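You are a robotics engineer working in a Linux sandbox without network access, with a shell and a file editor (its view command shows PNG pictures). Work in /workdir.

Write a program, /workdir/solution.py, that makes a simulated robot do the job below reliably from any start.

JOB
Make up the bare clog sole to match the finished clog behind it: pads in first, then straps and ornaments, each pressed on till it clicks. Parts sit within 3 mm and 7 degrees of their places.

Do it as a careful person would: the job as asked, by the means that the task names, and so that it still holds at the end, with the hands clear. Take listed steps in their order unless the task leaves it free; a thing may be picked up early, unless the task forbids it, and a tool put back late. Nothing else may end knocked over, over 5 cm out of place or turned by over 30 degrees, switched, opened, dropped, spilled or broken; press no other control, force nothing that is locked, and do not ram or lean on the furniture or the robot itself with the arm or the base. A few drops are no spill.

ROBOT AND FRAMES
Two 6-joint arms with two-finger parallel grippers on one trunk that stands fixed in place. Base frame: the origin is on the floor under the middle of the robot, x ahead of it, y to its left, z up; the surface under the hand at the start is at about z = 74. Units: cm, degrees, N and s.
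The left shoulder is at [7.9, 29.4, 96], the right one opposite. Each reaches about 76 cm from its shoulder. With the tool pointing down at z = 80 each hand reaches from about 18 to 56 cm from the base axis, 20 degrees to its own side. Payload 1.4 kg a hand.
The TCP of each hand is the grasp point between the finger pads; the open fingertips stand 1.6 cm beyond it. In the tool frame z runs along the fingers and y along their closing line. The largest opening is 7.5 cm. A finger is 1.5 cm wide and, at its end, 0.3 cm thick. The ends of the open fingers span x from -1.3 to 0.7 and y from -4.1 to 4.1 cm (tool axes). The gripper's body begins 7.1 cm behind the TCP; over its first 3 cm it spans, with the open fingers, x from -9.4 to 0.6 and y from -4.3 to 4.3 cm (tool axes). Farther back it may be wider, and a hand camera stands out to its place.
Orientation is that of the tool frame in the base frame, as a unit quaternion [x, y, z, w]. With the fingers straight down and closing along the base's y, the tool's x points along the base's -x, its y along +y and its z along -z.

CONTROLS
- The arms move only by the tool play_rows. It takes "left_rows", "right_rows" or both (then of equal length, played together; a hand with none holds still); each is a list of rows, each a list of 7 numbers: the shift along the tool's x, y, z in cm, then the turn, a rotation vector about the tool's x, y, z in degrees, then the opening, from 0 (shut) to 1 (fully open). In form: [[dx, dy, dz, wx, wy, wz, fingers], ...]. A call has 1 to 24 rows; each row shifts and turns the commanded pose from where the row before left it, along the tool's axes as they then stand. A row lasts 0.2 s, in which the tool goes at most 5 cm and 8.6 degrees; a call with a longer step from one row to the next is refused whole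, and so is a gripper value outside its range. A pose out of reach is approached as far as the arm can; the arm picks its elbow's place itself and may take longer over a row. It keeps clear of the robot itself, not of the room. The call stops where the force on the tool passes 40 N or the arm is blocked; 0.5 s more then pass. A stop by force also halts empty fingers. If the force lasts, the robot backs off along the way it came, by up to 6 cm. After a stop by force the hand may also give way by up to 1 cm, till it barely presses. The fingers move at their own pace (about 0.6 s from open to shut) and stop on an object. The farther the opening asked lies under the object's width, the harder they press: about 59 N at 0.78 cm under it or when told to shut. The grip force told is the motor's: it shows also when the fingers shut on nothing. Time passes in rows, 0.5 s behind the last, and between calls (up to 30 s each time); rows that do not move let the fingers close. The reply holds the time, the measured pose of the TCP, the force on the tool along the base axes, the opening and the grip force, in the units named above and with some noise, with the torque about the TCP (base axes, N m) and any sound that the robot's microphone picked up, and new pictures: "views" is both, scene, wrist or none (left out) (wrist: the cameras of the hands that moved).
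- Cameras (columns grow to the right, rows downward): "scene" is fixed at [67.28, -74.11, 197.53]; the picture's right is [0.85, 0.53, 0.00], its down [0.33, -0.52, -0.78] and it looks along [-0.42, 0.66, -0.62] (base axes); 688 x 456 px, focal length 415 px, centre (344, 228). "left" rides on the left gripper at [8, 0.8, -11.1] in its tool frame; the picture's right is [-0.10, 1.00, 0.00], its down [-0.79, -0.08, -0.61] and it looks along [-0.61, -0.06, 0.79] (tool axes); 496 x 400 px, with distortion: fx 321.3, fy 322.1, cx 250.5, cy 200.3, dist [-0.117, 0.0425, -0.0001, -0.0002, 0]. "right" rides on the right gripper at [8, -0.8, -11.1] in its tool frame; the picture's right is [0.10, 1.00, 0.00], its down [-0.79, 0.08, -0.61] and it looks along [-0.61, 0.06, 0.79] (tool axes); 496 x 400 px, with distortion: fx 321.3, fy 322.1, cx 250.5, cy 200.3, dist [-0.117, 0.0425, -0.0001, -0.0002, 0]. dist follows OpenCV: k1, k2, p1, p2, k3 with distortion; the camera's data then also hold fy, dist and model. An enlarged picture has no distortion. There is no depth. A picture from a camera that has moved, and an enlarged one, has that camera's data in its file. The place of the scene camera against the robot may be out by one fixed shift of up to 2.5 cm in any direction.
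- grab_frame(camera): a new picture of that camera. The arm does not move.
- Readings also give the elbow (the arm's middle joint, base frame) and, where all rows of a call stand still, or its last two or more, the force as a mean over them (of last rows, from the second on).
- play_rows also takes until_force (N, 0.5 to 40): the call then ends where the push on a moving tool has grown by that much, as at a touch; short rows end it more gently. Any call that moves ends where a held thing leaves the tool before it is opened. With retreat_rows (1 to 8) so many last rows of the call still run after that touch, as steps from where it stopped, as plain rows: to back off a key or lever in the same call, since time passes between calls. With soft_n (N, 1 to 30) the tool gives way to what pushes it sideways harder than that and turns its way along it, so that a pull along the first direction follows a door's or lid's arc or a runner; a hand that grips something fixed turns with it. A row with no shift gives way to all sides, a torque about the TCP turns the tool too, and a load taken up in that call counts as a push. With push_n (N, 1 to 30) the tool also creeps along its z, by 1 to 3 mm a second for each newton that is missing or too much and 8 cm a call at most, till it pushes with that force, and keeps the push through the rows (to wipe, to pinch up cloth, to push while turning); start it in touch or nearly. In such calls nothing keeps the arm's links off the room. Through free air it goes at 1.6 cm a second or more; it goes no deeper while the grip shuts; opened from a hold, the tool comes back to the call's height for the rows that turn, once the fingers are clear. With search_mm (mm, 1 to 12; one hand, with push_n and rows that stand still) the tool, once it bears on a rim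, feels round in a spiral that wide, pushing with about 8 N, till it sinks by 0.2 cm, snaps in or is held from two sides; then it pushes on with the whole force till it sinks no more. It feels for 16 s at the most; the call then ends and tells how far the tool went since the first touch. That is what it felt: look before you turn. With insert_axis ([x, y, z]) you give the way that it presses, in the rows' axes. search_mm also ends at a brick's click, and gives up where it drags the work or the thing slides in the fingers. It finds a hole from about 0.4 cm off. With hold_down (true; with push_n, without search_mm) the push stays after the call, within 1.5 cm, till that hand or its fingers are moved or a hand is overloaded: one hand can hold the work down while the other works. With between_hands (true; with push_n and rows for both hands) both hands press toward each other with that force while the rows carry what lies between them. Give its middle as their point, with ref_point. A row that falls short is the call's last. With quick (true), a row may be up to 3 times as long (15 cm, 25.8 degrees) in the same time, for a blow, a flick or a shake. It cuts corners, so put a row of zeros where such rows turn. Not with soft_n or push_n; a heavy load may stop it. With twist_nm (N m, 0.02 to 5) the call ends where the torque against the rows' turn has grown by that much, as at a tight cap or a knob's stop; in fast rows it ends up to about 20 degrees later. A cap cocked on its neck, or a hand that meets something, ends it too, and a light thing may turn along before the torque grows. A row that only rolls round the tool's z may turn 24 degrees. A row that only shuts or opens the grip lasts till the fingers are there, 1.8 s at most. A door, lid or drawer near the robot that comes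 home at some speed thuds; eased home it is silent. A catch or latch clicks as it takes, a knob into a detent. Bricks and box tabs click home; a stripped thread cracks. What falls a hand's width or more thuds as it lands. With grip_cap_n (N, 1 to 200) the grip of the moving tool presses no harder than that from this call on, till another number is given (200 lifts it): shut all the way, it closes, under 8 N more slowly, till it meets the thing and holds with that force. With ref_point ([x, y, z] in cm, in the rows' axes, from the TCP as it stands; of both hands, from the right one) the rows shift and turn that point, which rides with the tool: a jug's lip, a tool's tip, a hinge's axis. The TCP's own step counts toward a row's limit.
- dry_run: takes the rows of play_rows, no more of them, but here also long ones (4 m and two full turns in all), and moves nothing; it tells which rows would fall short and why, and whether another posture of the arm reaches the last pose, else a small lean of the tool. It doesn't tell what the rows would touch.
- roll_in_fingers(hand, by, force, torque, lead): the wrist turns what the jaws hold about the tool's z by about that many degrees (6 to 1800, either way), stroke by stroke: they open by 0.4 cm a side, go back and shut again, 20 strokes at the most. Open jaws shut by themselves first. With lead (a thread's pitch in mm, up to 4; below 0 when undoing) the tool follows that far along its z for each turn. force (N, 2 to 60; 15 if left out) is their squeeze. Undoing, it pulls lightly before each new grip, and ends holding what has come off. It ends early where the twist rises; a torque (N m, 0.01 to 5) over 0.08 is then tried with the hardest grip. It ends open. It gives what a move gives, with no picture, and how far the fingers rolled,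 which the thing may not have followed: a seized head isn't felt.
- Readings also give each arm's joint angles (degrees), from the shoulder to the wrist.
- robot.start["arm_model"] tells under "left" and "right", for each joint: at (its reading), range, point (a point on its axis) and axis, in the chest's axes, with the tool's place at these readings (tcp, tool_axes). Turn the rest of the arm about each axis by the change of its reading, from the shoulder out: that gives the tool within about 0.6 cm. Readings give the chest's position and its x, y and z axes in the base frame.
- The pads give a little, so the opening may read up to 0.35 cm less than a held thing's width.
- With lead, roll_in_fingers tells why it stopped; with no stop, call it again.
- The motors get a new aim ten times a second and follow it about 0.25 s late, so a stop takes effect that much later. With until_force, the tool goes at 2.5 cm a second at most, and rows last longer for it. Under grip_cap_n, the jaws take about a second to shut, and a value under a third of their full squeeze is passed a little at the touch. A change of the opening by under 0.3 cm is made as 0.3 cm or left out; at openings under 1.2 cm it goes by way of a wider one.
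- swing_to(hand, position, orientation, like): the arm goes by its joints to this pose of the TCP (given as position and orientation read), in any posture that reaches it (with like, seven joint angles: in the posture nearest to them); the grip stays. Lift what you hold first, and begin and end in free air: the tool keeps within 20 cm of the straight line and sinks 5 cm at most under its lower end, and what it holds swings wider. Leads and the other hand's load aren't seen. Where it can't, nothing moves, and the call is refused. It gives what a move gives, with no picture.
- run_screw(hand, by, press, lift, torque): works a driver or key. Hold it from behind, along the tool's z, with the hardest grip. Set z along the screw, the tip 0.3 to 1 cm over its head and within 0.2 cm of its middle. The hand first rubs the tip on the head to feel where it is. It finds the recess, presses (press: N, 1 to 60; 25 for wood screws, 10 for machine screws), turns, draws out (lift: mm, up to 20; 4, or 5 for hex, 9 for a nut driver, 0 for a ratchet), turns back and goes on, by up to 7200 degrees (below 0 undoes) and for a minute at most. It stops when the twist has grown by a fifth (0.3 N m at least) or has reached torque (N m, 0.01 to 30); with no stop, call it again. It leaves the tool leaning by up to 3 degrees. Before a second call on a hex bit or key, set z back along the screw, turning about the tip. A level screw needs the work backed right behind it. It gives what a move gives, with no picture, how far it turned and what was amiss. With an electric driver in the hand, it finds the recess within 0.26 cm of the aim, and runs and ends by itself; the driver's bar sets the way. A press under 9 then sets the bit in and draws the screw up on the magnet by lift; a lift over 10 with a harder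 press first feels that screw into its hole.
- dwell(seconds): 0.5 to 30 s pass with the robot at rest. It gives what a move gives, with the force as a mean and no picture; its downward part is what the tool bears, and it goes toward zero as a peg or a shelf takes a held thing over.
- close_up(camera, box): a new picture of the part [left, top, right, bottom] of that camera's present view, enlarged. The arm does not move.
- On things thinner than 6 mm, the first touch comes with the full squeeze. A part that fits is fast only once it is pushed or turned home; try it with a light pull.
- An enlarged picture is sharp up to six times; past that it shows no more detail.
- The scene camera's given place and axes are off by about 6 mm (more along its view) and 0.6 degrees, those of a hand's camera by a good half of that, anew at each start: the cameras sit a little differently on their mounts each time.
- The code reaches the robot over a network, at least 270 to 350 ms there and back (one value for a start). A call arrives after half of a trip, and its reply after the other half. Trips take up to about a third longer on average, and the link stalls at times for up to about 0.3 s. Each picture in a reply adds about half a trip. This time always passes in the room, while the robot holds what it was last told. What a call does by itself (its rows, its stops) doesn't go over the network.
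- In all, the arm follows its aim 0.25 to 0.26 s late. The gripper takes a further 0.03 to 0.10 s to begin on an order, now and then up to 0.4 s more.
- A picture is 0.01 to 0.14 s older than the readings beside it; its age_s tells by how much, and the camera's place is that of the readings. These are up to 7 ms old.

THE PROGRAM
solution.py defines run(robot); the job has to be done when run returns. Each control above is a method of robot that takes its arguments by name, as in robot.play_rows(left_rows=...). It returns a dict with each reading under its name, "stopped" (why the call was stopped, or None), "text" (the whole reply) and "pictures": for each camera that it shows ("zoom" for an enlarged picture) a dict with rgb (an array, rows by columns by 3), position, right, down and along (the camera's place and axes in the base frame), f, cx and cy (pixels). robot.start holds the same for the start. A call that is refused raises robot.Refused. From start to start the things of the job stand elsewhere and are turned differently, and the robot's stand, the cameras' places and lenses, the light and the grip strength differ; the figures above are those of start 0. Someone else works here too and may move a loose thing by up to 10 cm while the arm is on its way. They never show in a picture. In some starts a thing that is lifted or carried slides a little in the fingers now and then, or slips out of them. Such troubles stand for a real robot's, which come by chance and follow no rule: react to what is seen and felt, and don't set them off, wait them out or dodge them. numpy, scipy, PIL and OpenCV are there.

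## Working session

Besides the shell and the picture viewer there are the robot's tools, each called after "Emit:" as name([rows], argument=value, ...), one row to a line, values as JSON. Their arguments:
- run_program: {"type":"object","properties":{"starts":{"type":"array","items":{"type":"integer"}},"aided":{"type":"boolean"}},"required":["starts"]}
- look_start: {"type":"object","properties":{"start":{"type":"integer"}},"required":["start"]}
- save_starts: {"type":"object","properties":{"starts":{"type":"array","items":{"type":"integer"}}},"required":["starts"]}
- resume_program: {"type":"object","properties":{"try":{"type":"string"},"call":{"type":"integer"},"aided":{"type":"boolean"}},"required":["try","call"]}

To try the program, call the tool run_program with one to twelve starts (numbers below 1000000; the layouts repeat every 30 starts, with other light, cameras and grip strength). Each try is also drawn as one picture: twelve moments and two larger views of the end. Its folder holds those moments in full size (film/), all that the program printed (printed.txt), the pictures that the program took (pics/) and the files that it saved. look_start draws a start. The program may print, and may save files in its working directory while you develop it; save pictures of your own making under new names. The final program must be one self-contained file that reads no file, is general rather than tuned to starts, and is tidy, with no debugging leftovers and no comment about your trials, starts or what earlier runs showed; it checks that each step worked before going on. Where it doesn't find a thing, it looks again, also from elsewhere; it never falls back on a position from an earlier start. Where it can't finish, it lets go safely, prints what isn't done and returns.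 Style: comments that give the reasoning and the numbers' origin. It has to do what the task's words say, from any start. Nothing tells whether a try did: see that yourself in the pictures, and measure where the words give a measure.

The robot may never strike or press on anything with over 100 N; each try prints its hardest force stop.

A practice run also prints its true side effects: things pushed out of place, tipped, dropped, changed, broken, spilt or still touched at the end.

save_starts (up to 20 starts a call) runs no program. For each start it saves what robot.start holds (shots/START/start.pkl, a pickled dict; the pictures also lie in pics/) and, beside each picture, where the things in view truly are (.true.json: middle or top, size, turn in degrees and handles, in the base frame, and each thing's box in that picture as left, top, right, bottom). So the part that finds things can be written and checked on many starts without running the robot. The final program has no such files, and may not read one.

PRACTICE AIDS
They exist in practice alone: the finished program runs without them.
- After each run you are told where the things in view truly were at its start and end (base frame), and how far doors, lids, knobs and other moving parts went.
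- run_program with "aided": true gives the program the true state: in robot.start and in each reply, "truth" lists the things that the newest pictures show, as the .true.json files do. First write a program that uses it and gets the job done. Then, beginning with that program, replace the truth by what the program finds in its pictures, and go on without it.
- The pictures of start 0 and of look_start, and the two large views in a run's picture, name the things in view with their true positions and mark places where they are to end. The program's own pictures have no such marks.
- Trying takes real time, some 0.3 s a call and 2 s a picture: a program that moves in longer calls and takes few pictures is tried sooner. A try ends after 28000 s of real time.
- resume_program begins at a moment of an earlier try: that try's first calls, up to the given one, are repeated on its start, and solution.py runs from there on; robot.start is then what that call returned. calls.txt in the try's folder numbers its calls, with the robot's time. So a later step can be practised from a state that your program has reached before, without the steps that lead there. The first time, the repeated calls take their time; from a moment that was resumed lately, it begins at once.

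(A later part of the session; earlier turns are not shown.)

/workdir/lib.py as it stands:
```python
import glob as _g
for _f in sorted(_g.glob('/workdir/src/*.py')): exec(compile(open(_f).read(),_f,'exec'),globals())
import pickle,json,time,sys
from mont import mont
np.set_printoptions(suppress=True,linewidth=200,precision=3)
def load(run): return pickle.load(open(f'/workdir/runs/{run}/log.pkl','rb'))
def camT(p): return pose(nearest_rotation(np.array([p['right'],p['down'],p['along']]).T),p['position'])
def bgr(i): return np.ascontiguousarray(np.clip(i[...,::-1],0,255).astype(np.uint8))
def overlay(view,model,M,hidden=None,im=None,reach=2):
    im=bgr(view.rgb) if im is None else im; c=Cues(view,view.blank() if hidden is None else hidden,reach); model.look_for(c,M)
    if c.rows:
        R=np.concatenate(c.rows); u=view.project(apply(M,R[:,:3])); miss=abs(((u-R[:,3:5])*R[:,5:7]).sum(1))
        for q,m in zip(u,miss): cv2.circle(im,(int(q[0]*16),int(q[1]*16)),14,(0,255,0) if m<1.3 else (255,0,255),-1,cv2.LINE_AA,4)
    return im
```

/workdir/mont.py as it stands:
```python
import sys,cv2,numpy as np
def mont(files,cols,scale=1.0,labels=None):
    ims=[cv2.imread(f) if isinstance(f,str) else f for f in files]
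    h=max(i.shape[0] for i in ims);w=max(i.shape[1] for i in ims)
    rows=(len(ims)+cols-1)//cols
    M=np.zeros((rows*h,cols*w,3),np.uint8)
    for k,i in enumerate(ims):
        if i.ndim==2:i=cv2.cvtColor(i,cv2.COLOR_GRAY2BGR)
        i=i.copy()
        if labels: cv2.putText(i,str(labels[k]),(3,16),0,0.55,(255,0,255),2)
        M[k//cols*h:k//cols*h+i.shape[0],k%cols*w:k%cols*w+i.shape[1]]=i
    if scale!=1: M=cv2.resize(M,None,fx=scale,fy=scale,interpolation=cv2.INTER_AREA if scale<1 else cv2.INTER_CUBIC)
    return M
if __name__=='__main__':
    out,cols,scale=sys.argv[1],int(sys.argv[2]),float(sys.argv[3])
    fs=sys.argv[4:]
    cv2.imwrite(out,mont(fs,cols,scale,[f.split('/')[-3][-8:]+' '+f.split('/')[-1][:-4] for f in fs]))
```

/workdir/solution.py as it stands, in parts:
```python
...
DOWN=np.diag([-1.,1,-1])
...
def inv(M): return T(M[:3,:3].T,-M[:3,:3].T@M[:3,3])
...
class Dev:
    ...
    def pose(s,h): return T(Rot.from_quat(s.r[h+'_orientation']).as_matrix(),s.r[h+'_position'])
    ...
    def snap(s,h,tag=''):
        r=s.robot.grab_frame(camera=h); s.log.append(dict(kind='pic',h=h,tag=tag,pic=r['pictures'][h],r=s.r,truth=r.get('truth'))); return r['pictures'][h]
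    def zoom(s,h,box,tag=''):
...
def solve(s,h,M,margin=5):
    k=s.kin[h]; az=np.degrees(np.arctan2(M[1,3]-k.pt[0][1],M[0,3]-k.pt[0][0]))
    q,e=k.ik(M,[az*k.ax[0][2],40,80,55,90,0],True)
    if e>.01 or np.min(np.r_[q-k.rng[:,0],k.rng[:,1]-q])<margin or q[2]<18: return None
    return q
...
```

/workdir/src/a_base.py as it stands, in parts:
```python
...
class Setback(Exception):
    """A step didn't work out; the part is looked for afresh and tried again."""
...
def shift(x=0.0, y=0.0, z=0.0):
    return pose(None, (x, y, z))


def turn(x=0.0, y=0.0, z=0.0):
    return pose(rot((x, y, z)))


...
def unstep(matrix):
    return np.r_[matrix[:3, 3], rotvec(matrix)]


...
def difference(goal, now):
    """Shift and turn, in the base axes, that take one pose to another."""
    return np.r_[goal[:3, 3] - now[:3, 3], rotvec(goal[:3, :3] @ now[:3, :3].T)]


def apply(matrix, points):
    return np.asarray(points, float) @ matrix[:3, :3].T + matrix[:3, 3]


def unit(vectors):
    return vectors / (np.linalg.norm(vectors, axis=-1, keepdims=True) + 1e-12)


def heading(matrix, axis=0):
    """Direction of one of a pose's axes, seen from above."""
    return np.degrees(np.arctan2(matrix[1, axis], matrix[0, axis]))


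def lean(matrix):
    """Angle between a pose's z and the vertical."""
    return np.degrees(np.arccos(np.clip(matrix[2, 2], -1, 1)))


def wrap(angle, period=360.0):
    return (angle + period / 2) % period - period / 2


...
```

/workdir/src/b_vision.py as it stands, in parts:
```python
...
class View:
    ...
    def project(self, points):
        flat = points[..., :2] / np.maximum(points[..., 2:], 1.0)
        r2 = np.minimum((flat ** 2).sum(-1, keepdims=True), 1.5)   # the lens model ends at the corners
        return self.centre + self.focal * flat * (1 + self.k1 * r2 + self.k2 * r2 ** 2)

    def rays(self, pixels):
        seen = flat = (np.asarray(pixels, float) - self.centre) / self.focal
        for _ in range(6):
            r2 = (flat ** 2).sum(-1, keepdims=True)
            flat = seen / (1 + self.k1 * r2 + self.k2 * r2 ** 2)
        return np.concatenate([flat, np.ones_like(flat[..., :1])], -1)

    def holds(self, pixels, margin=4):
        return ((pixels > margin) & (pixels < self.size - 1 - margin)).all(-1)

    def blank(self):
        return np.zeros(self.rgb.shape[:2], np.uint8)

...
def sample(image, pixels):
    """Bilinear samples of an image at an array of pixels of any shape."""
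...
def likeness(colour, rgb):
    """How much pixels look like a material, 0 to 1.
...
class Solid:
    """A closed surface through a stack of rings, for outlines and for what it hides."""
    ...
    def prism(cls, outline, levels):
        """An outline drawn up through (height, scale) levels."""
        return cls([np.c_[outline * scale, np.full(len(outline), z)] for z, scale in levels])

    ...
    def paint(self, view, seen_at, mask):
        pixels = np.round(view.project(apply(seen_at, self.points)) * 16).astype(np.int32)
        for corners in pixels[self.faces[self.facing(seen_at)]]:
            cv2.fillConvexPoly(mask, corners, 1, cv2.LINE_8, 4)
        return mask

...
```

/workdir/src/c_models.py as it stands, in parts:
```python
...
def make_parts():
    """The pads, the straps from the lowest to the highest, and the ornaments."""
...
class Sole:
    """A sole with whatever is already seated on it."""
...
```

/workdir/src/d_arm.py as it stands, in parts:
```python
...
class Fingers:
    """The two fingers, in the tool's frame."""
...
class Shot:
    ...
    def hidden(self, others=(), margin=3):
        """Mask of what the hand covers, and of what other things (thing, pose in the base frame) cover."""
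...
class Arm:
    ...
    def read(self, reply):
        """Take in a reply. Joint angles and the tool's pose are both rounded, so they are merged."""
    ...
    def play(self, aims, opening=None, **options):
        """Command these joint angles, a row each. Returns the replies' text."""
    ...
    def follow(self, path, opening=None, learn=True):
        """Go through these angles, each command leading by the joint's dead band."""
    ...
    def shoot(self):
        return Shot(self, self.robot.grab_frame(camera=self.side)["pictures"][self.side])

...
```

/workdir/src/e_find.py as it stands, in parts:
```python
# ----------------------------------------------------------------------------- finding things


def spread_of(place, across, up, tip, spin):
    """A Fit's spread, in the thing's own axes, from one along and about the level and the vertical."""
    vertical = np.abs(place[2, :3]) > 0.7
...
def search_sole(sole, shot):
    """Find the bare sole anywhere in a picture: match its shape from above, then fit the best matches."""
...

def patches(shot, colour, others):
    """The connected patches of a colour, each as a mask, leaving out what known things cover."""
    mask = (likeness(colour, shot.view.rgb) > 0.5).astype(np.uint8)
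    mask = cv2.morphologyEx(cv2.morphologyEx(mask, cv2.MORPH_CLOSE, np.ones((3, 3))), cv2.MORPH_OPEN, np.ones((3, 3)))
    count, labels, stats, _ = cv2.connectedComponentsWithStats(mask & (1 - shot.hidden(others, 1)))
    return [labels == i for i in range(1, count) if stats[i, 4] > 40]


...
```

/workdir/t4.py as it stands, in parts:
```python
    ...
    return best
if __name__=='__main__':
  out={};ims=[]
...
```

View /workdir/v/a.png

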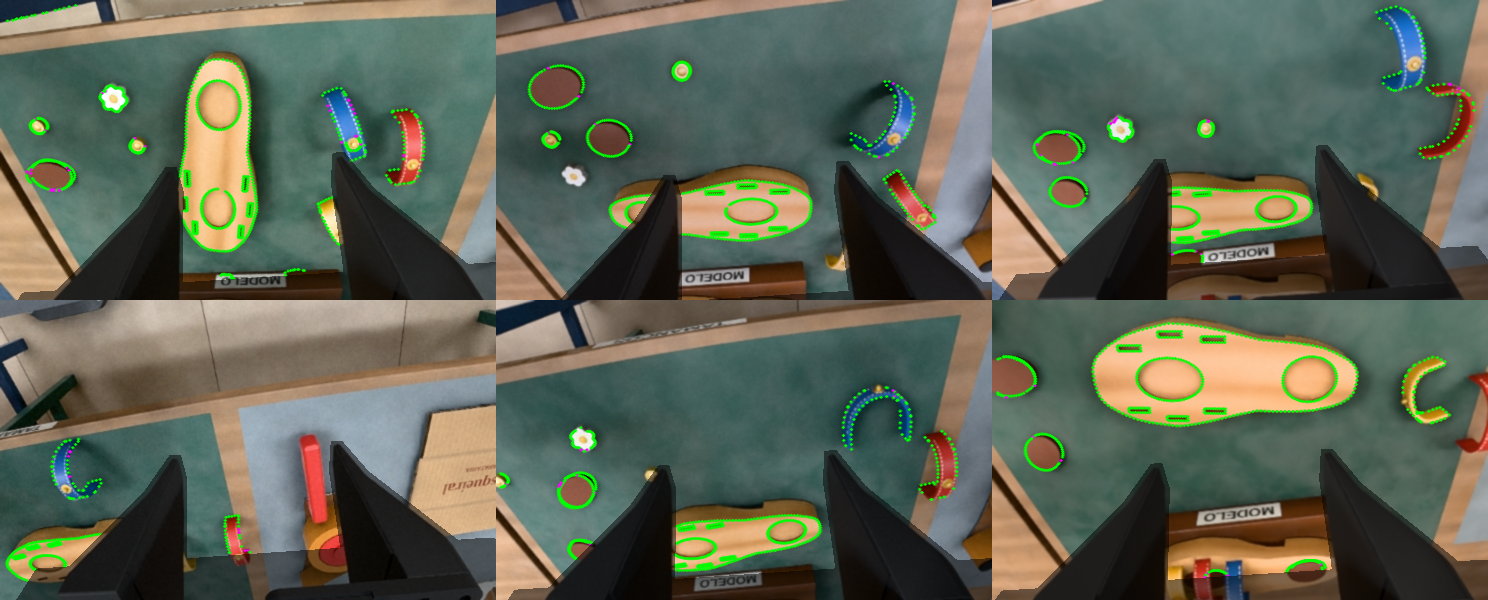

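```bash
cd /workdir; python3 - <<'E'
s=open('/workdir/src/e_find.py').read()
a=s.index("def patches(")
s=s[:a]+'''def colour_mask(shot, colour):
    """Where the picture has a colour, with stitches filled in and thin fringes taken away."""
    mask, block = (likeness(colour, shot.view.rgb) > 0.5).astype(np.uint8), np.ones((3, 3))
    return cv2.morphologyEx(cv2.morphologyEx(mask, cv2.MORPH_CLOSE, block), cv2.MORPH_OPEN, block)


def fit_part(part, shot, place, spread, reaches, others=()):
    """As fit_near. `merit` also asks that the colour fills the outline and ends there; `shown` is the share in sight."""
    fit = fit_near(part, shot, place, spread, reaches, others)
    free = 1 - shot.hidden(others, 1)
    drawn = part.solid.paint(shot.view, fit.pose, shot.view.blank())
    border = int(0.4 * shot.view.focal[0] / max(fit.pose[2, 3], 5)) + 1
    coloured = colour_mask(shot, part.colour) & free & cv2.dilate(drawn, np.ones((2 * border + 1,) * 2))
    inside = shot.view.holds(shot.view.project(apply(fit.pose, part.solid.points)), 0).mean()
    fit.shown = inside * (drawn & free).sum() / max(drawn.sum(), 1)
    fit.cover = (drawn & coloured).sum() / max((drawn & free | coloured).sum(), 1)
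    fit.merit = fit.score * fit.cover
    return fit


def match_patch(part, shot, patch, floor, others):
    """The best fit of a part resting at height `floor` to a patch of its colour, or None.

    Every rest and heading is drawn over the patch; the two that cover it best are refined.
    """
    view, camera = shot.view, shot.camera
    to_camera, free = inv(camera), 1 - shot.hidden(others, 1)

    def drawn(place):
        return part.solid.paint(view, to_camera @ place, view.blank()) & free

    def ground(mask, z):
        moments = cv2.moments(mask)
        ray = camera[:3, :3] @ view.rays(np.array([moments["m10"], moments["m01"]]) / max(moments["m00"], 1))
        return camera[:3, 3] + ray * (z - camera[2, 3]) / min(ray[2], -0.05)

    guesses, area = [], np.count_nonzero(patch)
    for rest in part.rests:
        middle = apply(rest, part.solid.points.mean(0))
        spot = ground(patch, floor + middle[2])
        if not (WORK_AREA[0] < spot[:2]).all() or not (spot[:2] < WORK_AREA[1]).all():
            return None
        for yaw in range(0, part.symmetry if lean(rest) < 45 else 360, 15):
            place = shift(*spot) @ turn(z=yaw) @ shift(*-middle) @ rest
            mask = drawn(place)
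            if not 0.15 < np.count_nonzero(mask) / area < 6:
                break
            place = shift(*(spot - ground(mask, spot[2]))) @ place
            mask = drawn(place)
            guesses.append((np.count_nonzero(mask & patch) / np.count_nonzero(mask | patch), place))
    fits = [fit_part(part, shot, place, (1, 0.15, 0.5, 15), (6, 4, 3, 2), others)
            for cover, place in sorted(guesses, key=lambda g: -g[0])[:2] if cover > 0.45]
    return max(fits, key=lambda fit: fit.merit, default=None)


def search_part(part, shot, floor, others=()):
    """Likely places of a part resting at height `floor`, best first. Known things (`others`) are left out."""
    mask = colour_mask(shot, part.colour) & (1 - shot.hidden(others, 1))
    count, labels, stats, _ = cv2.connectedComponentsWithStats(mask)
    fits = [match_patch(part, shot, (labels == i).astype(np.uint8), floor, others)
            for i in range(1, count) if stats[i, 4] > 40]
    return sorted((fit for fit in fits if fit and fit.merit > 0.35 and fit.shown > 0.6), key=lambda fit: -fit.merit)


'''
s=s.replace('''finding things

''','''finding things

WORK_AREA = np.array([(12.0, -42.0), (88.0, 60.0)])      # what the two arms can reach of the bench

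''',1)
open('/workdir/src/e_find.py','w').write(s)
E
cat > src/f_plan.py <<'E'
# ----------------------------------------------------------------------------- planning


class Block:
    """A box that is only ever in the way."""

    def __init__(self, place, low, high):
        self.pose, self.boxes = place, [(np.array(low), np.array(high))]
        corners = np.array([(high[0], high[1]), (low[0], high[1]), (low[0], low[1]), (high[0], low[1])])
        self.paint = Solid.prism(corners, [(low[2], 1), (high[2], 1)]).paint


class Bench:
    """What is known to lie where."""

    def __init__(self):
        self.pads, self.straps, self.ornaments = make_parts()
        self.parts = self.pads + self.straps + self.ornaments
        self.sole = Sole(self.parts)
        self.pattern = []         # the riser and the finished clog on it
        self.mat = np.zeros((WORK_AREA[1] - WORK_AREA[0]).astype(int), bool)      # 1 cm cells seen to be mat
        # Until everything has been seen, the hands stay above the highest thing, the finished clog.
        self.unseen = [Block(shift(z=BENCH_Z), (10, -80, 0), (100, 80, 14))]

    def things(self, *without):
        return [t for t in [self.sole] + self.parts + self.pattern if t.pose is not None and t not in without]

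    def known(self, *without):
        return [(thing, thing.pose) for thing in self.things(*without)]

    def clearance(self, balls, *without, floor=True):
        """The least gap between balls (x, y, z, radius in the base frame) and the bench with its things."""
        gap = (balls[:, 2] - balls[:, 3]).min() - BENCH_Z if floor else 99.0
        for thing in self.things(*without) + self.unseen:
            points = apply(inv(thing.pose), balls[:, :3])
            for low, high in thing.boxes:
                out = np.maximum(low - points, points - high)
                distance = np.linalg.norm(np.maximum(out, 0), axis=1) + np.minimum(out.max(1), 0)
                gap = min(gap, (distance - balls[:, 3]).min())
        return gap

    def note_mat(self, shot):
        cells = np.moveaxis(np.indices(self.mat.shape), 0, -1) + WORK_AREA[0] + 0.5
        points = apply(inv(shot.camera), np.dstack([cells, np.full(self.mat.shape, BENCH_Z)]))
        pixels = shot.view.project(points)
        seen = shot.view.holds(pixels) & (np.linalg.norm(points[..., :2], axis=-1) < points[..., 2])
        self.mat |= seen & (sample(colour_mask(shot, "mat") & (1 - shot.hidden()), pixels) > 0)

    def on_mat(self, points):
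        """Whether all these points lie over the mat. Beyond it stand other people's things, of unknown height."""
        outline = cv2.convexHull(np.argwhere(cv2.erode(self.mat.astype(np.uint8), np.ones((3, 3)))).astype(np.float32))
        return all(cv2.pointPolygonTest(outline, tuple(map(float, p[:2] - WORK_AREA[0])), True) > -2 for p in points)


def moved_balls(place, balls):
    return np.c_[apply(place, balls[:, :3]), balls[:, 3]]


def part_balls(part):
    return np.c_[part.solid.points[::5], np.zeros(len(part.solid.points[::5]))]


def grip_from_above(tilt, lowest, band):
    """Tool pose whose fingers close along y, reach down to `lowest`, and bear on a band of heights around x = 0."""
    tool = turn(y=-tilt) @ DOWN
    (z0, front, back0, _), (z1, _, back1, _) = Fingers.SECTIONS[:2]
    along, across = (k.ravel() for k in np.mgrid[0:1:30j, 0:1:15j])
    width = front - back0 - (back1 - back0) * along
    face = apply(tool, np.c_[front - across * width, 0 * along, z0 + (z1 - z0) * along])
    rise = lowest - face[:, 2].min()
    bearing = (face[:, 2] + rise > band[0]) & (face[:, 2] + rise < band[1])
    return shift(-np.average(face[bearing, 0], weights=width[bearing]), 0, rise) @ tool


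class Grasp:
    """A way to hold a part: the tool's pose in the part's frame, the width held and the opening before."""

    def __init__(self, tool, width, opening):
        self.tool, self.width, self.opening = tool, width, opening


def top_grasp(part, tilt):
    """The grip for seating a part. It leaves free as much of a pad or ornament as has to go in first."""
    if isinstance(part, Strap):      # across the crown, so that both feet are pushed alike
        tool = turn(z=90) @ grip_from_above(tilt, part.height - 1.3, (part.height - 0.4, part.height))
    else:
        tool = grip_from_above(tilt, 0.38 if isinstance(part, Pad) else 0.22, (0, part.height))
    return Grasp(tool, part.width, part.width + 1.6)


def leg_grasp(strap, side, facing, tilt):
    """The grip on the straight part of one leg of a lying strap."""
    tool = shift(1.2, side * strap.half_span) @ turn(z=facing) @ grip_from_above(tilt, 1.0, (0, 2))
    return Grasp(inv(LYING) @ tool, 0.4, 1.8)


class Move:
    """One arm takes a part and brings it to `to`: a pose on the mat, or in the sole's frame if it is `home`."""

    def __init__(self, arm, grasp, to, home):
        self.arm, self.grasp, self.to, self.home = arm, grasp, to, home


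class Planner:
    """Chooses the arm and the grip. The tool can only lean about its closing line, which keeps the
    fingers flat on the part; leaning forwards adds up to 17 cm of reach."""

    TILTS = (0, 8, 16, 23, 30, 36)
    # A lying strap is taken with the tool leaning 46 degrees over its crown, and turned up till it is
    # 6 degrees short of upright: that leaves the camera, then the gripper, 2 cm above the mat. It
    # drops the rest by itself, as the highest strap does from anywhere within 15 degrees.
    RIGHTING_TILT = 46
    NEARLY_UP = shift(x=1) @ turn(y=6) @ shift(x=-1)

    def __init__(self, arms, bench):
        self.arms, self.bench = arms, bench

    def cost(self, arm, part, place, grasp, *touching):
        """How awkward it is to hold the part there, and to come from 4 cm above; infinite if impossible."""
        tool = place @ grasp.tool
        q = arm.solve(tool)
        if q is None or arm.solve(shift(z=4) @ tool, q) is None:
            return np.inf
        balls = moved_balls(tool, Fingers(grasp.opening).balls)
        gap = self.bench.clearance(balls, part, *touching, floor=False)
        low = balls[(balls[:, 3] > 1) & (balls[:, 2] - balls[:, 3] < BENCH_Z + 7)]
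        if gap < 0.15 or not self.bench.on_mat(low):
            return np.inf
        return max(55 - q[2], 0) / 8 + (q[5] / 90) ** 2 + ((q[4] - 90) / 35) ** 2 + 2 * max(1 - gap, 0)

    def cheapest(self, arm, part, place, grasp, *touching):
        """The cost and turn of the best of the part's like-looking headings."""
        return min((self.cost(arm, part, place @ turn(z=spin), grasp, *touching), spin)
                   for spin in range(0, 360, part.symmetry))

    def ways_to_take(self, part, place):
        """(cost, arm, grasp) for an upright part, the cheapest first."""
        ways = []
        for arm in self.arms:
            for tilt in self.TILTS:
                grasp = top_grasp(part, tilt)
                cost, spin = self.cheapest(arm, part, place, grasp)
                if cost < np.inf:
                    ways.append((cost + tilt / 8, arm, Grasp(turn(z=spin) @ grasp.tool, grasp.width, grasp.opening)))
        return sorted(ways, key=lambda way: way[0])

    def straight_home(self, part, place):
        """The cheapest single move from there to the part's seat, or None."""
        sole, best, least = self.bench.sole, None, np.inf
        touching = (sole, part.strap) if isinstance(part, Ornament) else (sole,)
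        for cost, arm, grasp in self.ways_to_take(part, place):
            if cost < least:
                more, spin = self.cheapest(arm, part, sole.pose @ part.seat, grasp, *touching)
                if cost + more < least:
                    best, least = Move(arm, grasp, part.seat @ turn(z=spin), True), cost + more
        return best

    def ways_to_take_lying(self, strap, place, facings, tilts):
        ways = [(self.cost(arm, strap, place, grasp) + abs(tilt) / 8, arm, grasp)
                for arm in self.arms for side in (-1, 1) for facing in facings for tilt in tilts
                for grasp in [leg_grasp(strap, side, facing, tilt)]]
        return sorted((way for way in ways if way[0] < np.inf), key=lambda way: way[0])

    def to_the_mat(self, part, ways, rest, good):
        """The shortest move to a free spot of the mat from which `good` can go on, or None."""
        spots = [np.array((x, y)) for x in range(24, 60, 4) for y in range(-24, 44, 4)]
        spots = [spot for spot in sorted([part.pose[:2, 3]] + spots, key=lambda spot: (
            np.linalg.norm(spot - part.pose[:2, 3]) + np.linalg.norm(spot - self.bench.sole.pose[:2, 3])))
            if self.bench.clearance(np.array([(*spot, BENCH_Z + 1, 0)]), part, floor=False) > 4]
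        for spot in spots:
            options = []
            for yaw in range(0, 360, 30):
                place = shift(*spot, BENCH_Z) @ turn(z=yaw) @ rest
                balls = moved_balls(place, part_balls(part))
                if self.bench.clearance(balls, part, floor=False) > 2.5 and self.bench.on_mat(balls[::8]):
                    options += [(cost + self.cost(arm, part, place, grasp), Move(arm, grasp, place, False))
                                for cost, arm, grasp in ways[:3]]
            for cost, move in sorted(options, key=lambda option: option[0])[:4]:
                if cost < ways[0][0] + 4 and good(move.to):
                    return move
        return None

    def next_move(self, part):
        if lean(part.pose) < 45:
            move = self.straight_home(part, part.pose)
            ways = [] if move else self.ways_to_take(part, part.pose)
            if ways:     # neither arm reaches both the part and its seat: hand it on by way of the mat
                move = self.to_the_mat(part, ways, np.eye(4), lambda place: self.straight_home(part, place))
        else:
            def ways_to_right(place):
                return self.ways_to_take_lying(part, place, [180], [self.RIGHTING_TILT])

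            ways = ways_to_right(part.pose)
            move = ways and self.to_the_mat(part, ways, self.NEARLY_UP, lambda place: self.ways_to_take(
                part, place @ inv(self.NEARLY_UP)))
            ways = [] if move else self.ways_to_take_lying(part, part.pose, [0, 180], (-15,) + self.TILTS)
            if ways:     # no room or reach to right it where it is: lay it down elsewhere first
                move = self.to_the_mat(part, ways, LYING, ways_to_right)
        if not move:
            raise Setback("no arm reaches it")
        return move


E
cat > src/g_job.py <<'E'
# ----------------------------------------------------------------------------- getting about and looking


class Survey:
    """Moves the hands through free air, and finds out with their cameras where everything is."""

    # Spots to look at, each seen with about 15 cm around it: first the middle of the mat, then its margins.
    SPOTS = [(44, 12), (30, 8), (58, 10), (56, 34), (42, 36), (28, 34), (28, -12), (42, -12), (56, -12),
             (68, -10), (56, -28), (40, -30), (24, -26), (20, 0), (20, 22), (24, 46), (42, 50), (60, 48),
             (70, 36), (68, 22), (66, 2)]

    def __init__(self, robot):
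        self.arms = self.left, self.right = Arm(robot, "left"), Arm(robot, "right")
        self.bench = Bench()
        self.busy = list(self.arms)      # the arms that aren't parked
        self.load = None                 # (part, its pose in the tool's frame) while one is held

    def gap_at(self, arm, q, balls):
        held = self.load[:1] if self.load else ()
        return self.bench.clearance(moved_balls(arm.tool(q), balls), *held)

    def travel(self, arm, goal, opening=None):
        """Go to these angles by the joints, raising the shoulder on the way as far as is needed to clear all."""
        balls = Fingers(max(arm.opening, opening or 0)).balls
        if self.load:
            balls = np.vstack([balls, moved_balls(self.load[1], part_balls(self.load[0]))])
        need = min(2.5, self.gap_at(arm, arm.q, balls) - 0.2, self.gap_at(arm, goal, balls) - 0.2)
        for rise in (0, 3, 6, 10, 15, 22):
            up, path = np.array([0, -rise, 0, 0, 0, 0]), []
            for a, b in ((arm.q, arm.q + up), (arm.q + up, goal + up), (goal + up, goal)):
                way = difference(arm.tool(b), arm.tool(a))
                count = int(np.ceil(max(np.linalg.norm(way[:3]) / 3, np.abs(b - a).max() / 6.5)))
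                path += [a + (b - a) * (i + 1) / count for i in range(count)]
            if all(self.gap_at(arm, q, balls) > need for q in path):
                break
        arm.follow(path + [goal], opening, learn=False)
        if arm.stopped:
            raise Setback("the arm was stopped on its way")

    def use(self, arm):
        """Only one arm is over the work at a time; the other waits beside its shoulder, 22 cm up."""
        for other in self.busy:
            if other is not arm:
                self.travel(other, other.solve(shift(26, 1.37 * other.points[0, 1], BENCH_Z + 23) @ DOWN))
        self.busy = [arm] if arm else []

    def look(self, arm, point, distance, yaw=0, tilt=0, roll=0):
        """A picture with the point a little above the fingertips, from as near the wished angles as can be."""
        out = np.asarray(point) - arm.points[0]
        bearing = np.degrees(np.arctan2(out[1], out[0]))
        balls = Fingers(0.5).balls
        for _, more, lean_more, scale in sorted((abs(a) / 2 + abs(b) + 60 * abs(c - 1), a, b, c) for a in (0, -25, 25)
                                                for b in range(-24, 57, 8) for c in (1, 0.85, 1.2, 1.45)):
            tool = turn(z=bearing) @ turn(y=-tilt - lean_more) @ turn(x=roll) @ turn(z=yaw + more) @ DOWN
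            tool = shift(*(point - apply(tool @ arm.mount, scale * distance * unit(np.array([0, -0.3, 1]))))) @ tool
            q = arm.solve(tool)
            if q is not None and tilt + lean_more < 45 and self.gap_at(arm, q, balls) > 2:
                self.use(arm)
                self.travel(arm, q, 0.5)
                return arm.shoot()
        return None

    def look_at(self, point, distance):
        """As look, with the nearer arm if it can."""
        for arm in sorted(self.arms, key=lambda arm: np.linalg.norm(arm.points[0] - point) - 8 * (arm in self.busy)):
            shot = self.look(arm, point, distance)
            if shot:
                return shot
        return None

    def shots(self, spots, z=BENCH_Z):
        for spot in spots:
            shot = self.look_at(np.array([*spot, z]), 32)
            if shot:
                self.bench.note_mat(shot)
                yield shot

    def find_sole(self):
        sole = self.bench.sole
        spots = ([] if sole.pose is None else [sole.pose[:2, 3]]) + self.SPOTS
        for shot in self.shots(spots, BENCH_Z + SOLE_HEIGHT):
            fit = search_sole(sole, shot)
            if fit:
                return sole.put(fit.place)
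        raise Setback("the bare sole is nowhere to be seen")

    def calibrate(self):
        """Show each camera its own fingers and the sole from seven sides."""
        sole = self.bench.sole
        for _ in range(4):
            self.find_sole()
            sightings, finger_fits = [], []
            for arm in sorted(self.arms, key=lambda arm: arm not in self.busy):
                for yaw, tilt, roll, distance in ((0, 0, 0, 28), (50, 10, 0, 28), (75, 25, 12, 28), (10, 30, 20, 36),
                                                  (-10, 30, -20, 28), (-75, 20, -12, 28), (-45, 0, 0, 34)):
                    shot = self.look(arm, sole.pose[:3, 3], distance, yaw, tilt, roll)
                    fit = shot and fit_near(sole, shot, sole.pose, (2, 1.5, 3, 4), (24, 16, 10, 6, 4, 3, 2))
                    if shot and fit.score < 0.8:
                        fit = search_sole(sole, shot)
                    if fit:
                        sightings.append((shot, fit))
                        sole.put(fit.place)
                finger_fits += [(arm, fit) for fit in self.see_fingers(arm)]
            if all(sum(shot.arm is arm for shot, _ in sightings) >= 4 for arm in self.arms):
                place, miss = calibrate(self.arms, sightings, finger_fits)
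                sole.put(place)
                if miss < 0.4:       # more than that, and the sole was moved meanwhile
                    return
        raise Setback("the cameras could not be calibrated")

    def see_fingers(self, arm):
        """Fits of the fingers' outline. Wide open, their distance apart also tells how far away they are."""
        arm.play([arm.aim] * 2, FULL_OPENING)
        shot = arm.shoot()
        fit = Fit(shot.fingers, shot.view, inv(arm.mount), (0.4, 0.4, 0.4, 0.3, 0.3, 0.3), (14, 10, 6, 4, 3, 2))
        if fit.score < 0.6:
            return []
        zoom = arm.zoom(shot, arm.tool()[:3, 3], 11)
        fit = Fit(zoom.fingers, zoom.view, inv(arm.mount), (0.4, 0.4, 0.4, 0.3, 0.3, 0.3), (4, 3, 2), start=fit.pose)
        return [fit]

    def confirm(self, part, shot, fit, others, kinds=None):
        """Refit a likely part in an enlarged picture; gives that fit if it is good and no other kind fits better."""
        zoom = shot.arm.zoom(shot, apply(fit.place, part.solid.points.mean(0)), 2.2 * np.ptp(part.solid.points, axis=0).max() + 2)
        fits = [fit_part(kind, zoom, fit.place, (0.5, 0.2, 1, 10), (12, 8, 5, 3, 2), others) for kind in [part] + (kinds or [])]
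        return fits[0] if fits[0].merit > 0.5 and fits[0].merit >= max(f.merit for f in fits) else None

    def read_pattern(self):
        """Find the finished clog behind the sole, and read off which strap carries the flower, and how."""
        bench = self.bench
        pads, straps, ornaments = make_parts()
        clog, flower, top = Sole(pads + straps), ornaments[-1], BENCH_Z + RISER[2] + SOLE_HEIGHT
        for part in clog.parts:
            part.seated = True
        x, y = bench.sole.pose[:2, 3]
        for shot in self.shots([(max(x + 18, 60) + a, y + b) for a in (0, 8, -8) for b in (0, -12, 12)], top):
            guesses = [fit.place @ turn(z=spin) @ inv(strap.seat) for strap in straps[1:] for spin in (0, 180)
                       for fit in search_part(strap, shot, top - strap.depth)[:1] if lean(fit.place) < 45]
            fits = [fit_near(clog, shot, guess, (1, 0.3, 1, 6), (12, 8, 6, 4, 3, 2)) for guess in guesses]
            fit = max(fits, key=lambda fit: fit.count, default=None)
            if not fit or fit.score < 0.6 or fit.count < 40:
                continue
            clog.put(fit.place)
            zoom = shot.arm.zoom(shot, apply(straps[1].pose, (0, 0, straps[1].height)), 14)
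            fits = [(fit_part(flower, zoom, strap.pose @ shift(z=strap.height) @ turn(z=spin), (0.5, 0.1, 1, 15),
                              (12, 8, 5, 3, 2)), i) for i, strap in enumerate(straps) for spin in (0, 20, 40)]
            fit, chosen = max(fits, key=lambda pair: pair[0].merit)
            if fit.merit > 0.4:
                break
        else:
            raise Setback("the finished clog is nowhere to be seen")
        half = np.array(RISER) / 2
        bench.pattern = [Block(clog.pose, (-half[0], -half[1], BENCH_Z - top), (half[0], half[1], 0)),
                         Block(clog.pose, (-0.5, -4.5, 0), (10.2, 4.5, 6.4))]
        *brass, flower = bench.ornaments
        for i, strap in enumerate(bench.straps):
            ornament = flower if i == chosen else brass.pop()
            ornament.strap, ornament.seat = strap, strap.seat @ shift(z=strap.height + 0.1)
        flower.seat = flower.seat @ turn(z=wrap(heading(inv(clog.pose) @ fit.place), 60))

    def scan(self, shot):
        """Look in a picture for the parts whose place isn't known, the big ones first: they carry brass too."""
        bench = self.bench
        for part in bench.straps + bench.pads + bench.ornaments:
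            if part.pose is None:
                others = bench.known()
                for fit in search_part(part, shot, BENCH_Z, others)[:3]:
                    rivals = [pad for pad in bench.pads if pad is not part] if isinstance(part, Pad) else []
                    fit = self.confirm(part, shot, fit, others, rivals)
                    if fit:
                        part.pose = fit.place
                        break

    def find_parts(self, parts):
        for shot in self.shots(self.SPOTS):
            self.scan(shot)
            if all(part.pose is not None for part in parts):
                break


def run(robot):
    job = Survey(robot)
    job.calibrate()
    job.read_pattern()
    job.find_parts(job.bench.parts)
    job.bench.unseen = []
E
cat > dev.py <<'E'


# ============================== dev harness (not part of the final program)
import pickle, time, traceback, os, sys
np.set_printoptions(suppress=True, linewidth=200, precision=2)
class DEV:
    replies = []; fits = []; n = 0; truth = {}; job = None; t = 0; replay = False
class Rec:
    def __init__(s, robot):
        s.robot = robot; s.start = robot.start; s.Refused = getattr(robot, 'Refused', Exception); s.keep('start', {}, robot.start)
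    def keep(s, name, kw, r):
        d = dict(r); DEV.t = r.get('time_s', DEV.t)
        if r.get('truth'):
            for nm in {t['name'] for t in r['truth']}: DEV.truth[nm] = [t for t in r['truth'] if t['name'] == nm]
            DEV.fresh = {t['name'] for t in r['truth']}
        DEV.n = len(DEV.replies)
        if not DEV.replay:
            d['pictures'] = {k: {**p, 'rgb': cv2.imencode('.png', p['rgb'], [16, 1])[1]} for k, p in (r.get('pictures') or {}).items()}
        DEV.replies.append((name, kw, d))
        if name != 'start':
            for l in r.get('text', '').split('\n'):
                if l and not l.startswith(('left_', 'right_', 'time', 'chest', 'left joints', 'right joints')) and name == 'play_rows': say('   TEXT', l[:200])
    def __getattr__(s, name):
        def call(**kw):
            r = getattr(s.robot, name)(**kw); s.keep(name, kw, r); return r
        return call
LOG = []
def say(*a):
    LOG.append('[%d %.0fs] ' % (DEV.n, DEV.t) + ' '.join(str(x) for x in a))
    if DEV.replay: print(LOG[-1])
TN = {'long pad': 'long clog pad', 'round pad': 'round clog pad', 'yellow strap': 'yellow clog strap', 'red strap': 'red clog strap', 'blue strap': 'blue clog strap'}
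def centre(thing, place):
    if isinstance(thing, Sole): return apply(place, (0, 0, -1.7))
    return apply(place, (0, 0, (thing.height + .55) / 2 if isinstance(thing, Strap) else .45 if isinstance(thing, Ornament) else .4))
def vs_truth(thing, place):
    nm = 'bare clog sole' if isinstance(thing, Sole) else TN.get(thing.name, thing.name); c = centre(thing, place)
    if nm not in DEV.truth: return ''
    t = min(DEV.truth[nm], key=lambda t: np.linalg.norm(c - t['centre']))
    return 'vs truth%s %s yaw %.1f/%s tilt %s' % ('' if nm in DEV.fresh else '(old)', c - t['centre'], heading(place), t['yaw'], t['tilt'])
_fit_near = fit_near
def fit_near(thing, shot, place, spread, reaches, others=()):
    f = _fit_near(thing, shot, place, spread, reaches, others); DEV.fits.append((DEV.n, thing, shot, f, shot.hidden(others) if DEV.replay else None)) if DEV.replay else None
    return f
def hook(cls, name, after=None, before=None):
    old = getattr(cls, name) if not isinstance(cls, dict) else cls[name]
    def new(*a, **k):
        if before: before(*a, **k)
        r = old(*a, **k)
        if after: after(r, *a, **k)
        return r
    if isinstance(cls, dict): cls[name] = new
    else: setattr(cls, name, new)
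_run = run
def run(robot):
    t0 = time.process_time()
    try: _run(Rec(robot))
    except Exception: say('EXC', traceback.format_exc()[-1500:]); print('EXC', traceback.format_exc()[-600:])
    if not DEV.replay:
        pickle.dump(DEV.replies, open('replies.pkl', 'wb')); open('log.txt', 'w').write('\n'.join(LOG))
    print('cpu %.0f' % (time.process_time() - t0))
E
cat > hooks.py <<'E'
def _cal(r, arms, sightings, ff):
    say('calib miss %.2f' % r[1], 'n', len(sightings), 'scores', [round(f.score, 2) for _, f in sightings], 'fing', [round(f.score, 2) for _, f in ff], vs_truth(DEV.job.bench.sole, r[0]))
    for a in arms: say('   ', a.side, a.offsets, unstep(inv(a.given_mount) @ a.mount))
hook(globals(), 'calibrate', _cal)
hook(Survey, '__init__', lambda r, s, robot: setattr(DEV, 'job', s))
hook(Survey, 'read_pattern', lambda r, s: say('pattern', s.bench.pattern[0].pose[:3, 3], heading(s.bench.pattern[0].pose), [(o.name, o.strap.name, round(heading(o.seat), 1)) for o in s.bench.ornaments]))
hook(Survey, 'confirm', lambda r, s, part, shot, fit, *a: say('confirm', part.name, fit.place[:3, 3], 'coarse %.2f' % fit.merit, 'REJECTED' if r is None else 'score %.2f cover %.2f shown %.2f ' % (r.score, r.cover, r.shown) + vs_truth(part, r.place)))
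hook(Survey, 'find_parts', lambda r, s, parts: say('find_parts missing', [p.name for p in parts if p.pose is None]))
E
cat > build.sh <<'E'
#!/bin/sh
# ./build.sh -> final program ; ./build.sh dev -> with logging harness
cd /workdir
if [ "$1" = dev ]; then cat src/*.py dev.py hooks.py > solution.py; else cat src/*.py > solution.py; fi
python3 -m py_compile solution.py
E
chmod +x build.sh; ./build.sh dev
cat > replay.py <<'E'
"""python3 replay.py RUN  : run the current src offline on the recorded replies; import for DEV.fits / show()"""
from lib import *
for _f in('dev.py','hooks.py'): exec(compile(open('/workdir/'+_f).read(),_f,'exec'),globals())
class End(BaseException): pass
def dec(r): return {**r,'pictures':{k:{**p,'rgb':cv2.imdecode(p['rgb'],1)} for k,p in r['pictures'].items()}}
class Fake:
    def __init__(s,run,upto): s.R=pickle.load(open(f'/workdir/runs/{run}/replies.pkl','rb')); s.start=dec(s.R[0][2]); s.i=0; s.upto=upto
    def __getattr__(s,name):
        def call(**kw):
            s.i+=1
            if s.i>=len(s.R) or s.i>s.upto: raise End
            if s.R[s.i][0]!=name: print('DIVERGED at',s.i,name,s.R[s.i][0]); raise End
            return dec(s.R[s.i][2])
        return call
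def replay(r,upto=1e9):
    DEV.replay=True
    try: run(Fake(r,upto))
    except End: pass
def show(calls,out='v/a.png',cols=3,scale=1,best=True):
    ims=[];labs=[]
    for n in calls:
        F=[f for f in DEV.fits if f[0]==n]
        if not F:
            ims.append(bgr(list(DEV.replies[n][2]['pictures'].values())[0]['rgb']));labs.append(n);continue
        im=bgr(F[0][2].view.rgb); by={}
        for f in F:
            k=id(f[1]) if best else id(f)
            if k not in by or f[3].count>=by[k][3].count*.9: by[k]=f
        for _,thing,shot,f,hid in by.values(): overlay(shot.view,thing,f.pose,hid,im)
        ims.append(im); labs.append('%d '%n+' '.join('%.2f'%f[3].score for f in by.values()))
    cv2.imwrite(out,mont(ims,cols,scale,labs))
if __name__=='__main__':
    calls=[int(c) for c in sys.argv[2:]]
    if calls:
        import io,contextlib
        with contextlib.redirect_stdout(io.StringIO()): replay(sys.argv[1],max(calls))
        show(calls)
    else: replay(sys.argv[1])
E
```

```text
(no output)
```

Emit:
run_program(starts=[2,5], aided=true)

```text
start 2: the program ran to its end; ended at 104 s after 64 calls; force stops 0; side effects: none; picture: runs/012_start2/film.png
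truly, at the start (base frame, cm): bare clog sole middle [51.8, 14.2, 75.7], turned -95.0 degrees; round clog pad middle [46.9, -5.7, 74.4], turned -81.0 degrees; long clog pad middle [40.2, -3.3, 74.4], turned 89.0 degrees; yellow clog strap middle [54.7, 33.4, 75.0], turned -125.0 degrees; brass ornament middle [41.0, 15.6, 74.4], turned -118.0 degrees; red clog strap middle [44.4, 43.6, 75.0], turned 112.0 degrees; flower ornament middle [39.2, 5.7, 74.4], turned -68.0 degrees; blue clog strap middle [35.2, 36.0, 77.4], turned -82.0 degrees; brass ornament middle [29.7, -11.1, 74.4], turned -75.0 degrees; finished clog middle [67.8, 15.5, 82.8], turned -90.0 degrees; pattern riser middle [67.8, 15.5, 76.0], turned -90.0 degrees; knob rose middle [44.3, -37.0, 74.4], turned -90.0 degrees
truly, at the end (base frame, cm): bare clog sole middle [51.8, 14.2, 75.7], turned -95.0 degrees; round clog pad middle [46.9, -5.7, 74.4], turned -81.0 degrees; long clog pad middle [40.2, -3.3, 74.4], turned 89.0 degrees; yellow clog strap middle [54.7, 33.4, 75.0], turned -125.0 degrees; brass ornament middle [41.0, 15.6, 74.4], turned -118.0 degrees; red clog strap middle [44.4, 43.6, 75.0], turned 112.0 degrees; flower ornament middle [39.2, 5.7, 74.4], turned -68.0 degrees; blue clog strap middle [35.2, 36.0, 77.4], turned -82.0 degrees; brass ornament middle [29.7, -11.1, 74.4], turned -75.0 degrees; finished clog middle [67.8, 15.5, 82.8], turned -90.0 degrees; pattern riser middle [67.8, 15.5, 76.0], turned -90.0 degrees; keyhole shield middle [43.8, -43.0, 74.4], turned -90.0 degrees; latch follower middle [44.3, -49.2, 75.1], turned -90.0 degrees; knob rose middle [44.3, -37.0, 74.4], turned -90.0 degrees; latch bolt middle [50.4, -44.3, 74.9], turned -90.0 degrees; red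 tape gun middle [45.7, 59.2, 76.9], turned 5.0 degrees
EXC Traceback (most recent call last):
  File "solution.py", line 1335, in run
    try: _run(Rec(robot))
         ~~~~^^^^^^^^^^^^
  File "solution.py", line 1277, in run
    job.read_pattern()
    ~~~~~~~~~~~~~~~~^^
  File "solution.py", line 1327, in new
    r = old(*a, **k)
  File "solution.py", line 1244, in read_pattern
    raise Setback("the finished clog is nowhere to be seen")
<run_path>.Setback: the finished clog is nowhere to be seen

cpu 8

start 5: the program ran to its end; ended at 98 s after 58 calls; force stops 0; side effects: none; picture: runs/012_start5/film.png
truly, at the start (base frame, cm): bare clog sole middle [33.5, 7.1, 75.7], turned -100.0 degrees; round clog pad middle [39.4, -16.9, 74.4], turned -47.0 degrees; long clog pad middle [30.1, -15.8, 74.4], turned -89.0 degrees; yellow clog strap middle [38.6, 27.3, 75.0], turned 106.0 degrees; red clog strap middle [41.5, 33.9, 76.8], turned -86.0 degrees; blue clog strap middle [22.3, 26.5, 77.4], turned -80.0 degrees; finished clog middle [57.8, 5.5, 82.8], turned -90.0 degrees; knob rose middle [34.3, -47.0, 74.4], turned -90.0 degrees; pattern riser middle [57.8, 5.5, 76.0], turned -90.0 degrees; snib slide middle [52.0, -48.7, 75.0], turned -90.0 degrees; latch bolt middle [40.4, -54.3, 74.9], turned -90.0 degrees; dead bolt middle [46.3, -55.8, 75.2], turned -90.0 degrees; thumb nut middle [57.8, -50.0, 74.6], turned -90.0 degrees
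truly, at the end (base frame, cm): bare clog sole middle [33.5, 7.1, 75.7], turned -100.0 degrees; round clog pad middle [39.4, -16.9, 74.4], turned -47.0 degrees; long clog pad middle [30.1, -15.8, 74.4], turned -89.0 degrees; yellow clog strap middle [38.6, 27.3, 75.0], turned 106.0 degrees; red clog strap middle [41.5, 33.9, 76.8], turned -86.0 degrees; flower ornament middle [24.3, -16.1, 74.4], turned -87.0 degrees; blue clog strap middle [22.3, 26.5, 77.4], turned -80.0 degrees; knob rose middle [34.3, -47.0, 74.4], turned -90.0 degrees; keyhole shield middle [33.8, -53.0, 74.4], turned -90.0 degrees; finished clog middle [57.8, 5.5, 82.8], turned -90.0 degrees; latch follower middle [34.3, -59.2, 75.1], turned -90.0 degrees; latch bolt middle [40.4, -54.3, 74.9], turned -90.0 degrees; pattern riser middle [57.8, 5.5, 76.0], turned -90.0 degrees; dead bolt middle [46.3, -55.8, 75.2], turned -90.0 degrees; snib slide middle [52.0, -48.7, 75.0], turned -90.0 degrees; red tape gun middle [35.7, 49.2, 76.9], turned 5.0 degrees
truly, parts that move: small brown carton back bottom flap turns from 90 (shut) to 0 (open) degrees: 0 at the start, 0 to 0 on the way, 0 at the end; small brown carton back wall turns from 90 (shut) to 0 (open) degrees: 178 at the start, 178 to 178 on the way, 178 at the end; small brown carton back top flap turns from 90 (shut) to 0 (open) degrees: 0 at the start, 0 to 0 on the way, 0 at the end; small brown carton right bottom flap turns from 90 (shut) to 0 (open) degrees: -0 at the start, -0 to -0 on the way, -0 at the end; small brown carton right wall turns from 90 (shut) to 0 (open) degrees: 2 at the start, 2 to 2 on the way, 2 at the end
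EXC Traceback (most recent call last):
  File "solution.py", line 1335, in run
    try: _run(Rec(robot))
         ~~~~^^^^^^^^^^^^
  File "solution.py", line 1277, in run
    job.read_pattern()
    ~~~~~~~~~~~~~~~~^^
  File "solution.py", line 1327, in new
    r = old(*a, **k)
  File "solution.py", line 1244, in read_pattern
    raise Setback("the finished clog is nowhere to be seen")
<run_path>.Setback: the finished clog is nowhere to be seen

cpu 6
```

```bash
cd /workdir; cat runs/012_start2/log.txt | head -8; cat runs/012_start5/log.txt | head -8; cat runs/012_start2/calls.txt | awk '{print $1,$2,$3}' | tr '\n' ';' | cut -c1-1500; python3 replay.py 012_start2 3 7 11 48 50 52
```

```text
[38 62s] calib miss 0.12 n 14 scores [0.99, 1.0, 1.0, 1.0, 0.99, 0.99, 0.99, 0.99, 0.98, 0.97, 0.96, 0.98, 1.0, 1.0] fing [0.93, 0.89] vs truth [0.71 0.33 0.  ] yaw -94.5/-95.0 tilt 0
[38 62s]     left [-0.09 -0.18 -0.06 -1.21 -0.45 -4.57] [ 0.1   0.24 -0.61 -0.07  0.04 -0.03]
[38 62s]     right [-0.97  0.37 -0.56 -0.36 -2.4  -0.46] [-0.15 -0.04  0.64  0.05  0.15 -0.09]
[64 103s] EXC Traceback (most recent call last):
  File "solution.py", line 1335, in run
    try: _run(Rec(robot))
         ~~~~^^^^^^^^^^^^
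  File "solution.py", line 1277, in run
[38 64s] calib miss 0.19 n 14 scores [1.0, 1.0, 1.0, 1.0, 1.0, 0.97, 0.99, 1.0, 0.99, 0.97, 0.97, 1.0, 1.0, 1.0] fing [0.92, 0.89] vs truth [0.18 0.06 0.  ] yaw -100.2/-100.0 tilt 0
[38 64s]     left [ 0.41 -0.06  0.2  -0.76  0.56 -2.45] [-0.04 -0.08  0.1  -0.29  0.04  0.39]
[38 64s]     right [-0.38  0.63 -0.22  0.54 -0.38 -2.98] [-0.    0.14  0.07 -0.    0.08 -0.42]
[58 98s] EXC Traceback (most recent call last):
  File "solution.py", line 1335, in run
    try: _run(Rec(robot))
         ~~~~^^^^^^^^^^^^
  File "solution.py", line 1277, in run
1 3.4 s;2 5.7 s;3 6.0 s;4 7.8 s;5 8.1 s;6 11.0 s;7 11.4 s;8 13.9 s;9 14.3 s;10 17.4 s;11 17.7 s;12 21.5 s;13 21.8 s;14 25.1 s;15 25.5 s;16 28.2 s;17 28.6 s;18 30.8 s;19 31.2 s;20 31.8 s;21 35.4 s;22 39.9 s;23 40.2 s;24 43.2 s;25 43.6 s;26 46.1 s;27 46.5 s;28 49.6 s;29 49.9 s;30 53.1 s;31 53.5 s;32 56.6 s;33 57.0 s;34 59.5 s;35 59.9 s;36 62.2 s;37 62.6 s;38 63.1 s;39 69.8 s;40 73.6 s;41 74.0 s;42 74.8 s;43 77.1 s;44 77.4 s;45 78.3 s;46 81.2 s;47 81.6 s;48 82.3 s;49 85.2 s;50 85.5 s;51 88.2 s;52 88.5 s;53 91.7 s;54 92.0 s;55 92.7 s;56 95.3 s;57 95.7 s;58 96.6 s;59 98.9 s;60 99.3 s;61 100.2 s;62 103.0 s;63 103.4 s;64 104.2 s;
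```

```bash
cd /workdir; python3 replay.py 012_start2 20 41 42 44 45 47
```

```text
(no output)
```

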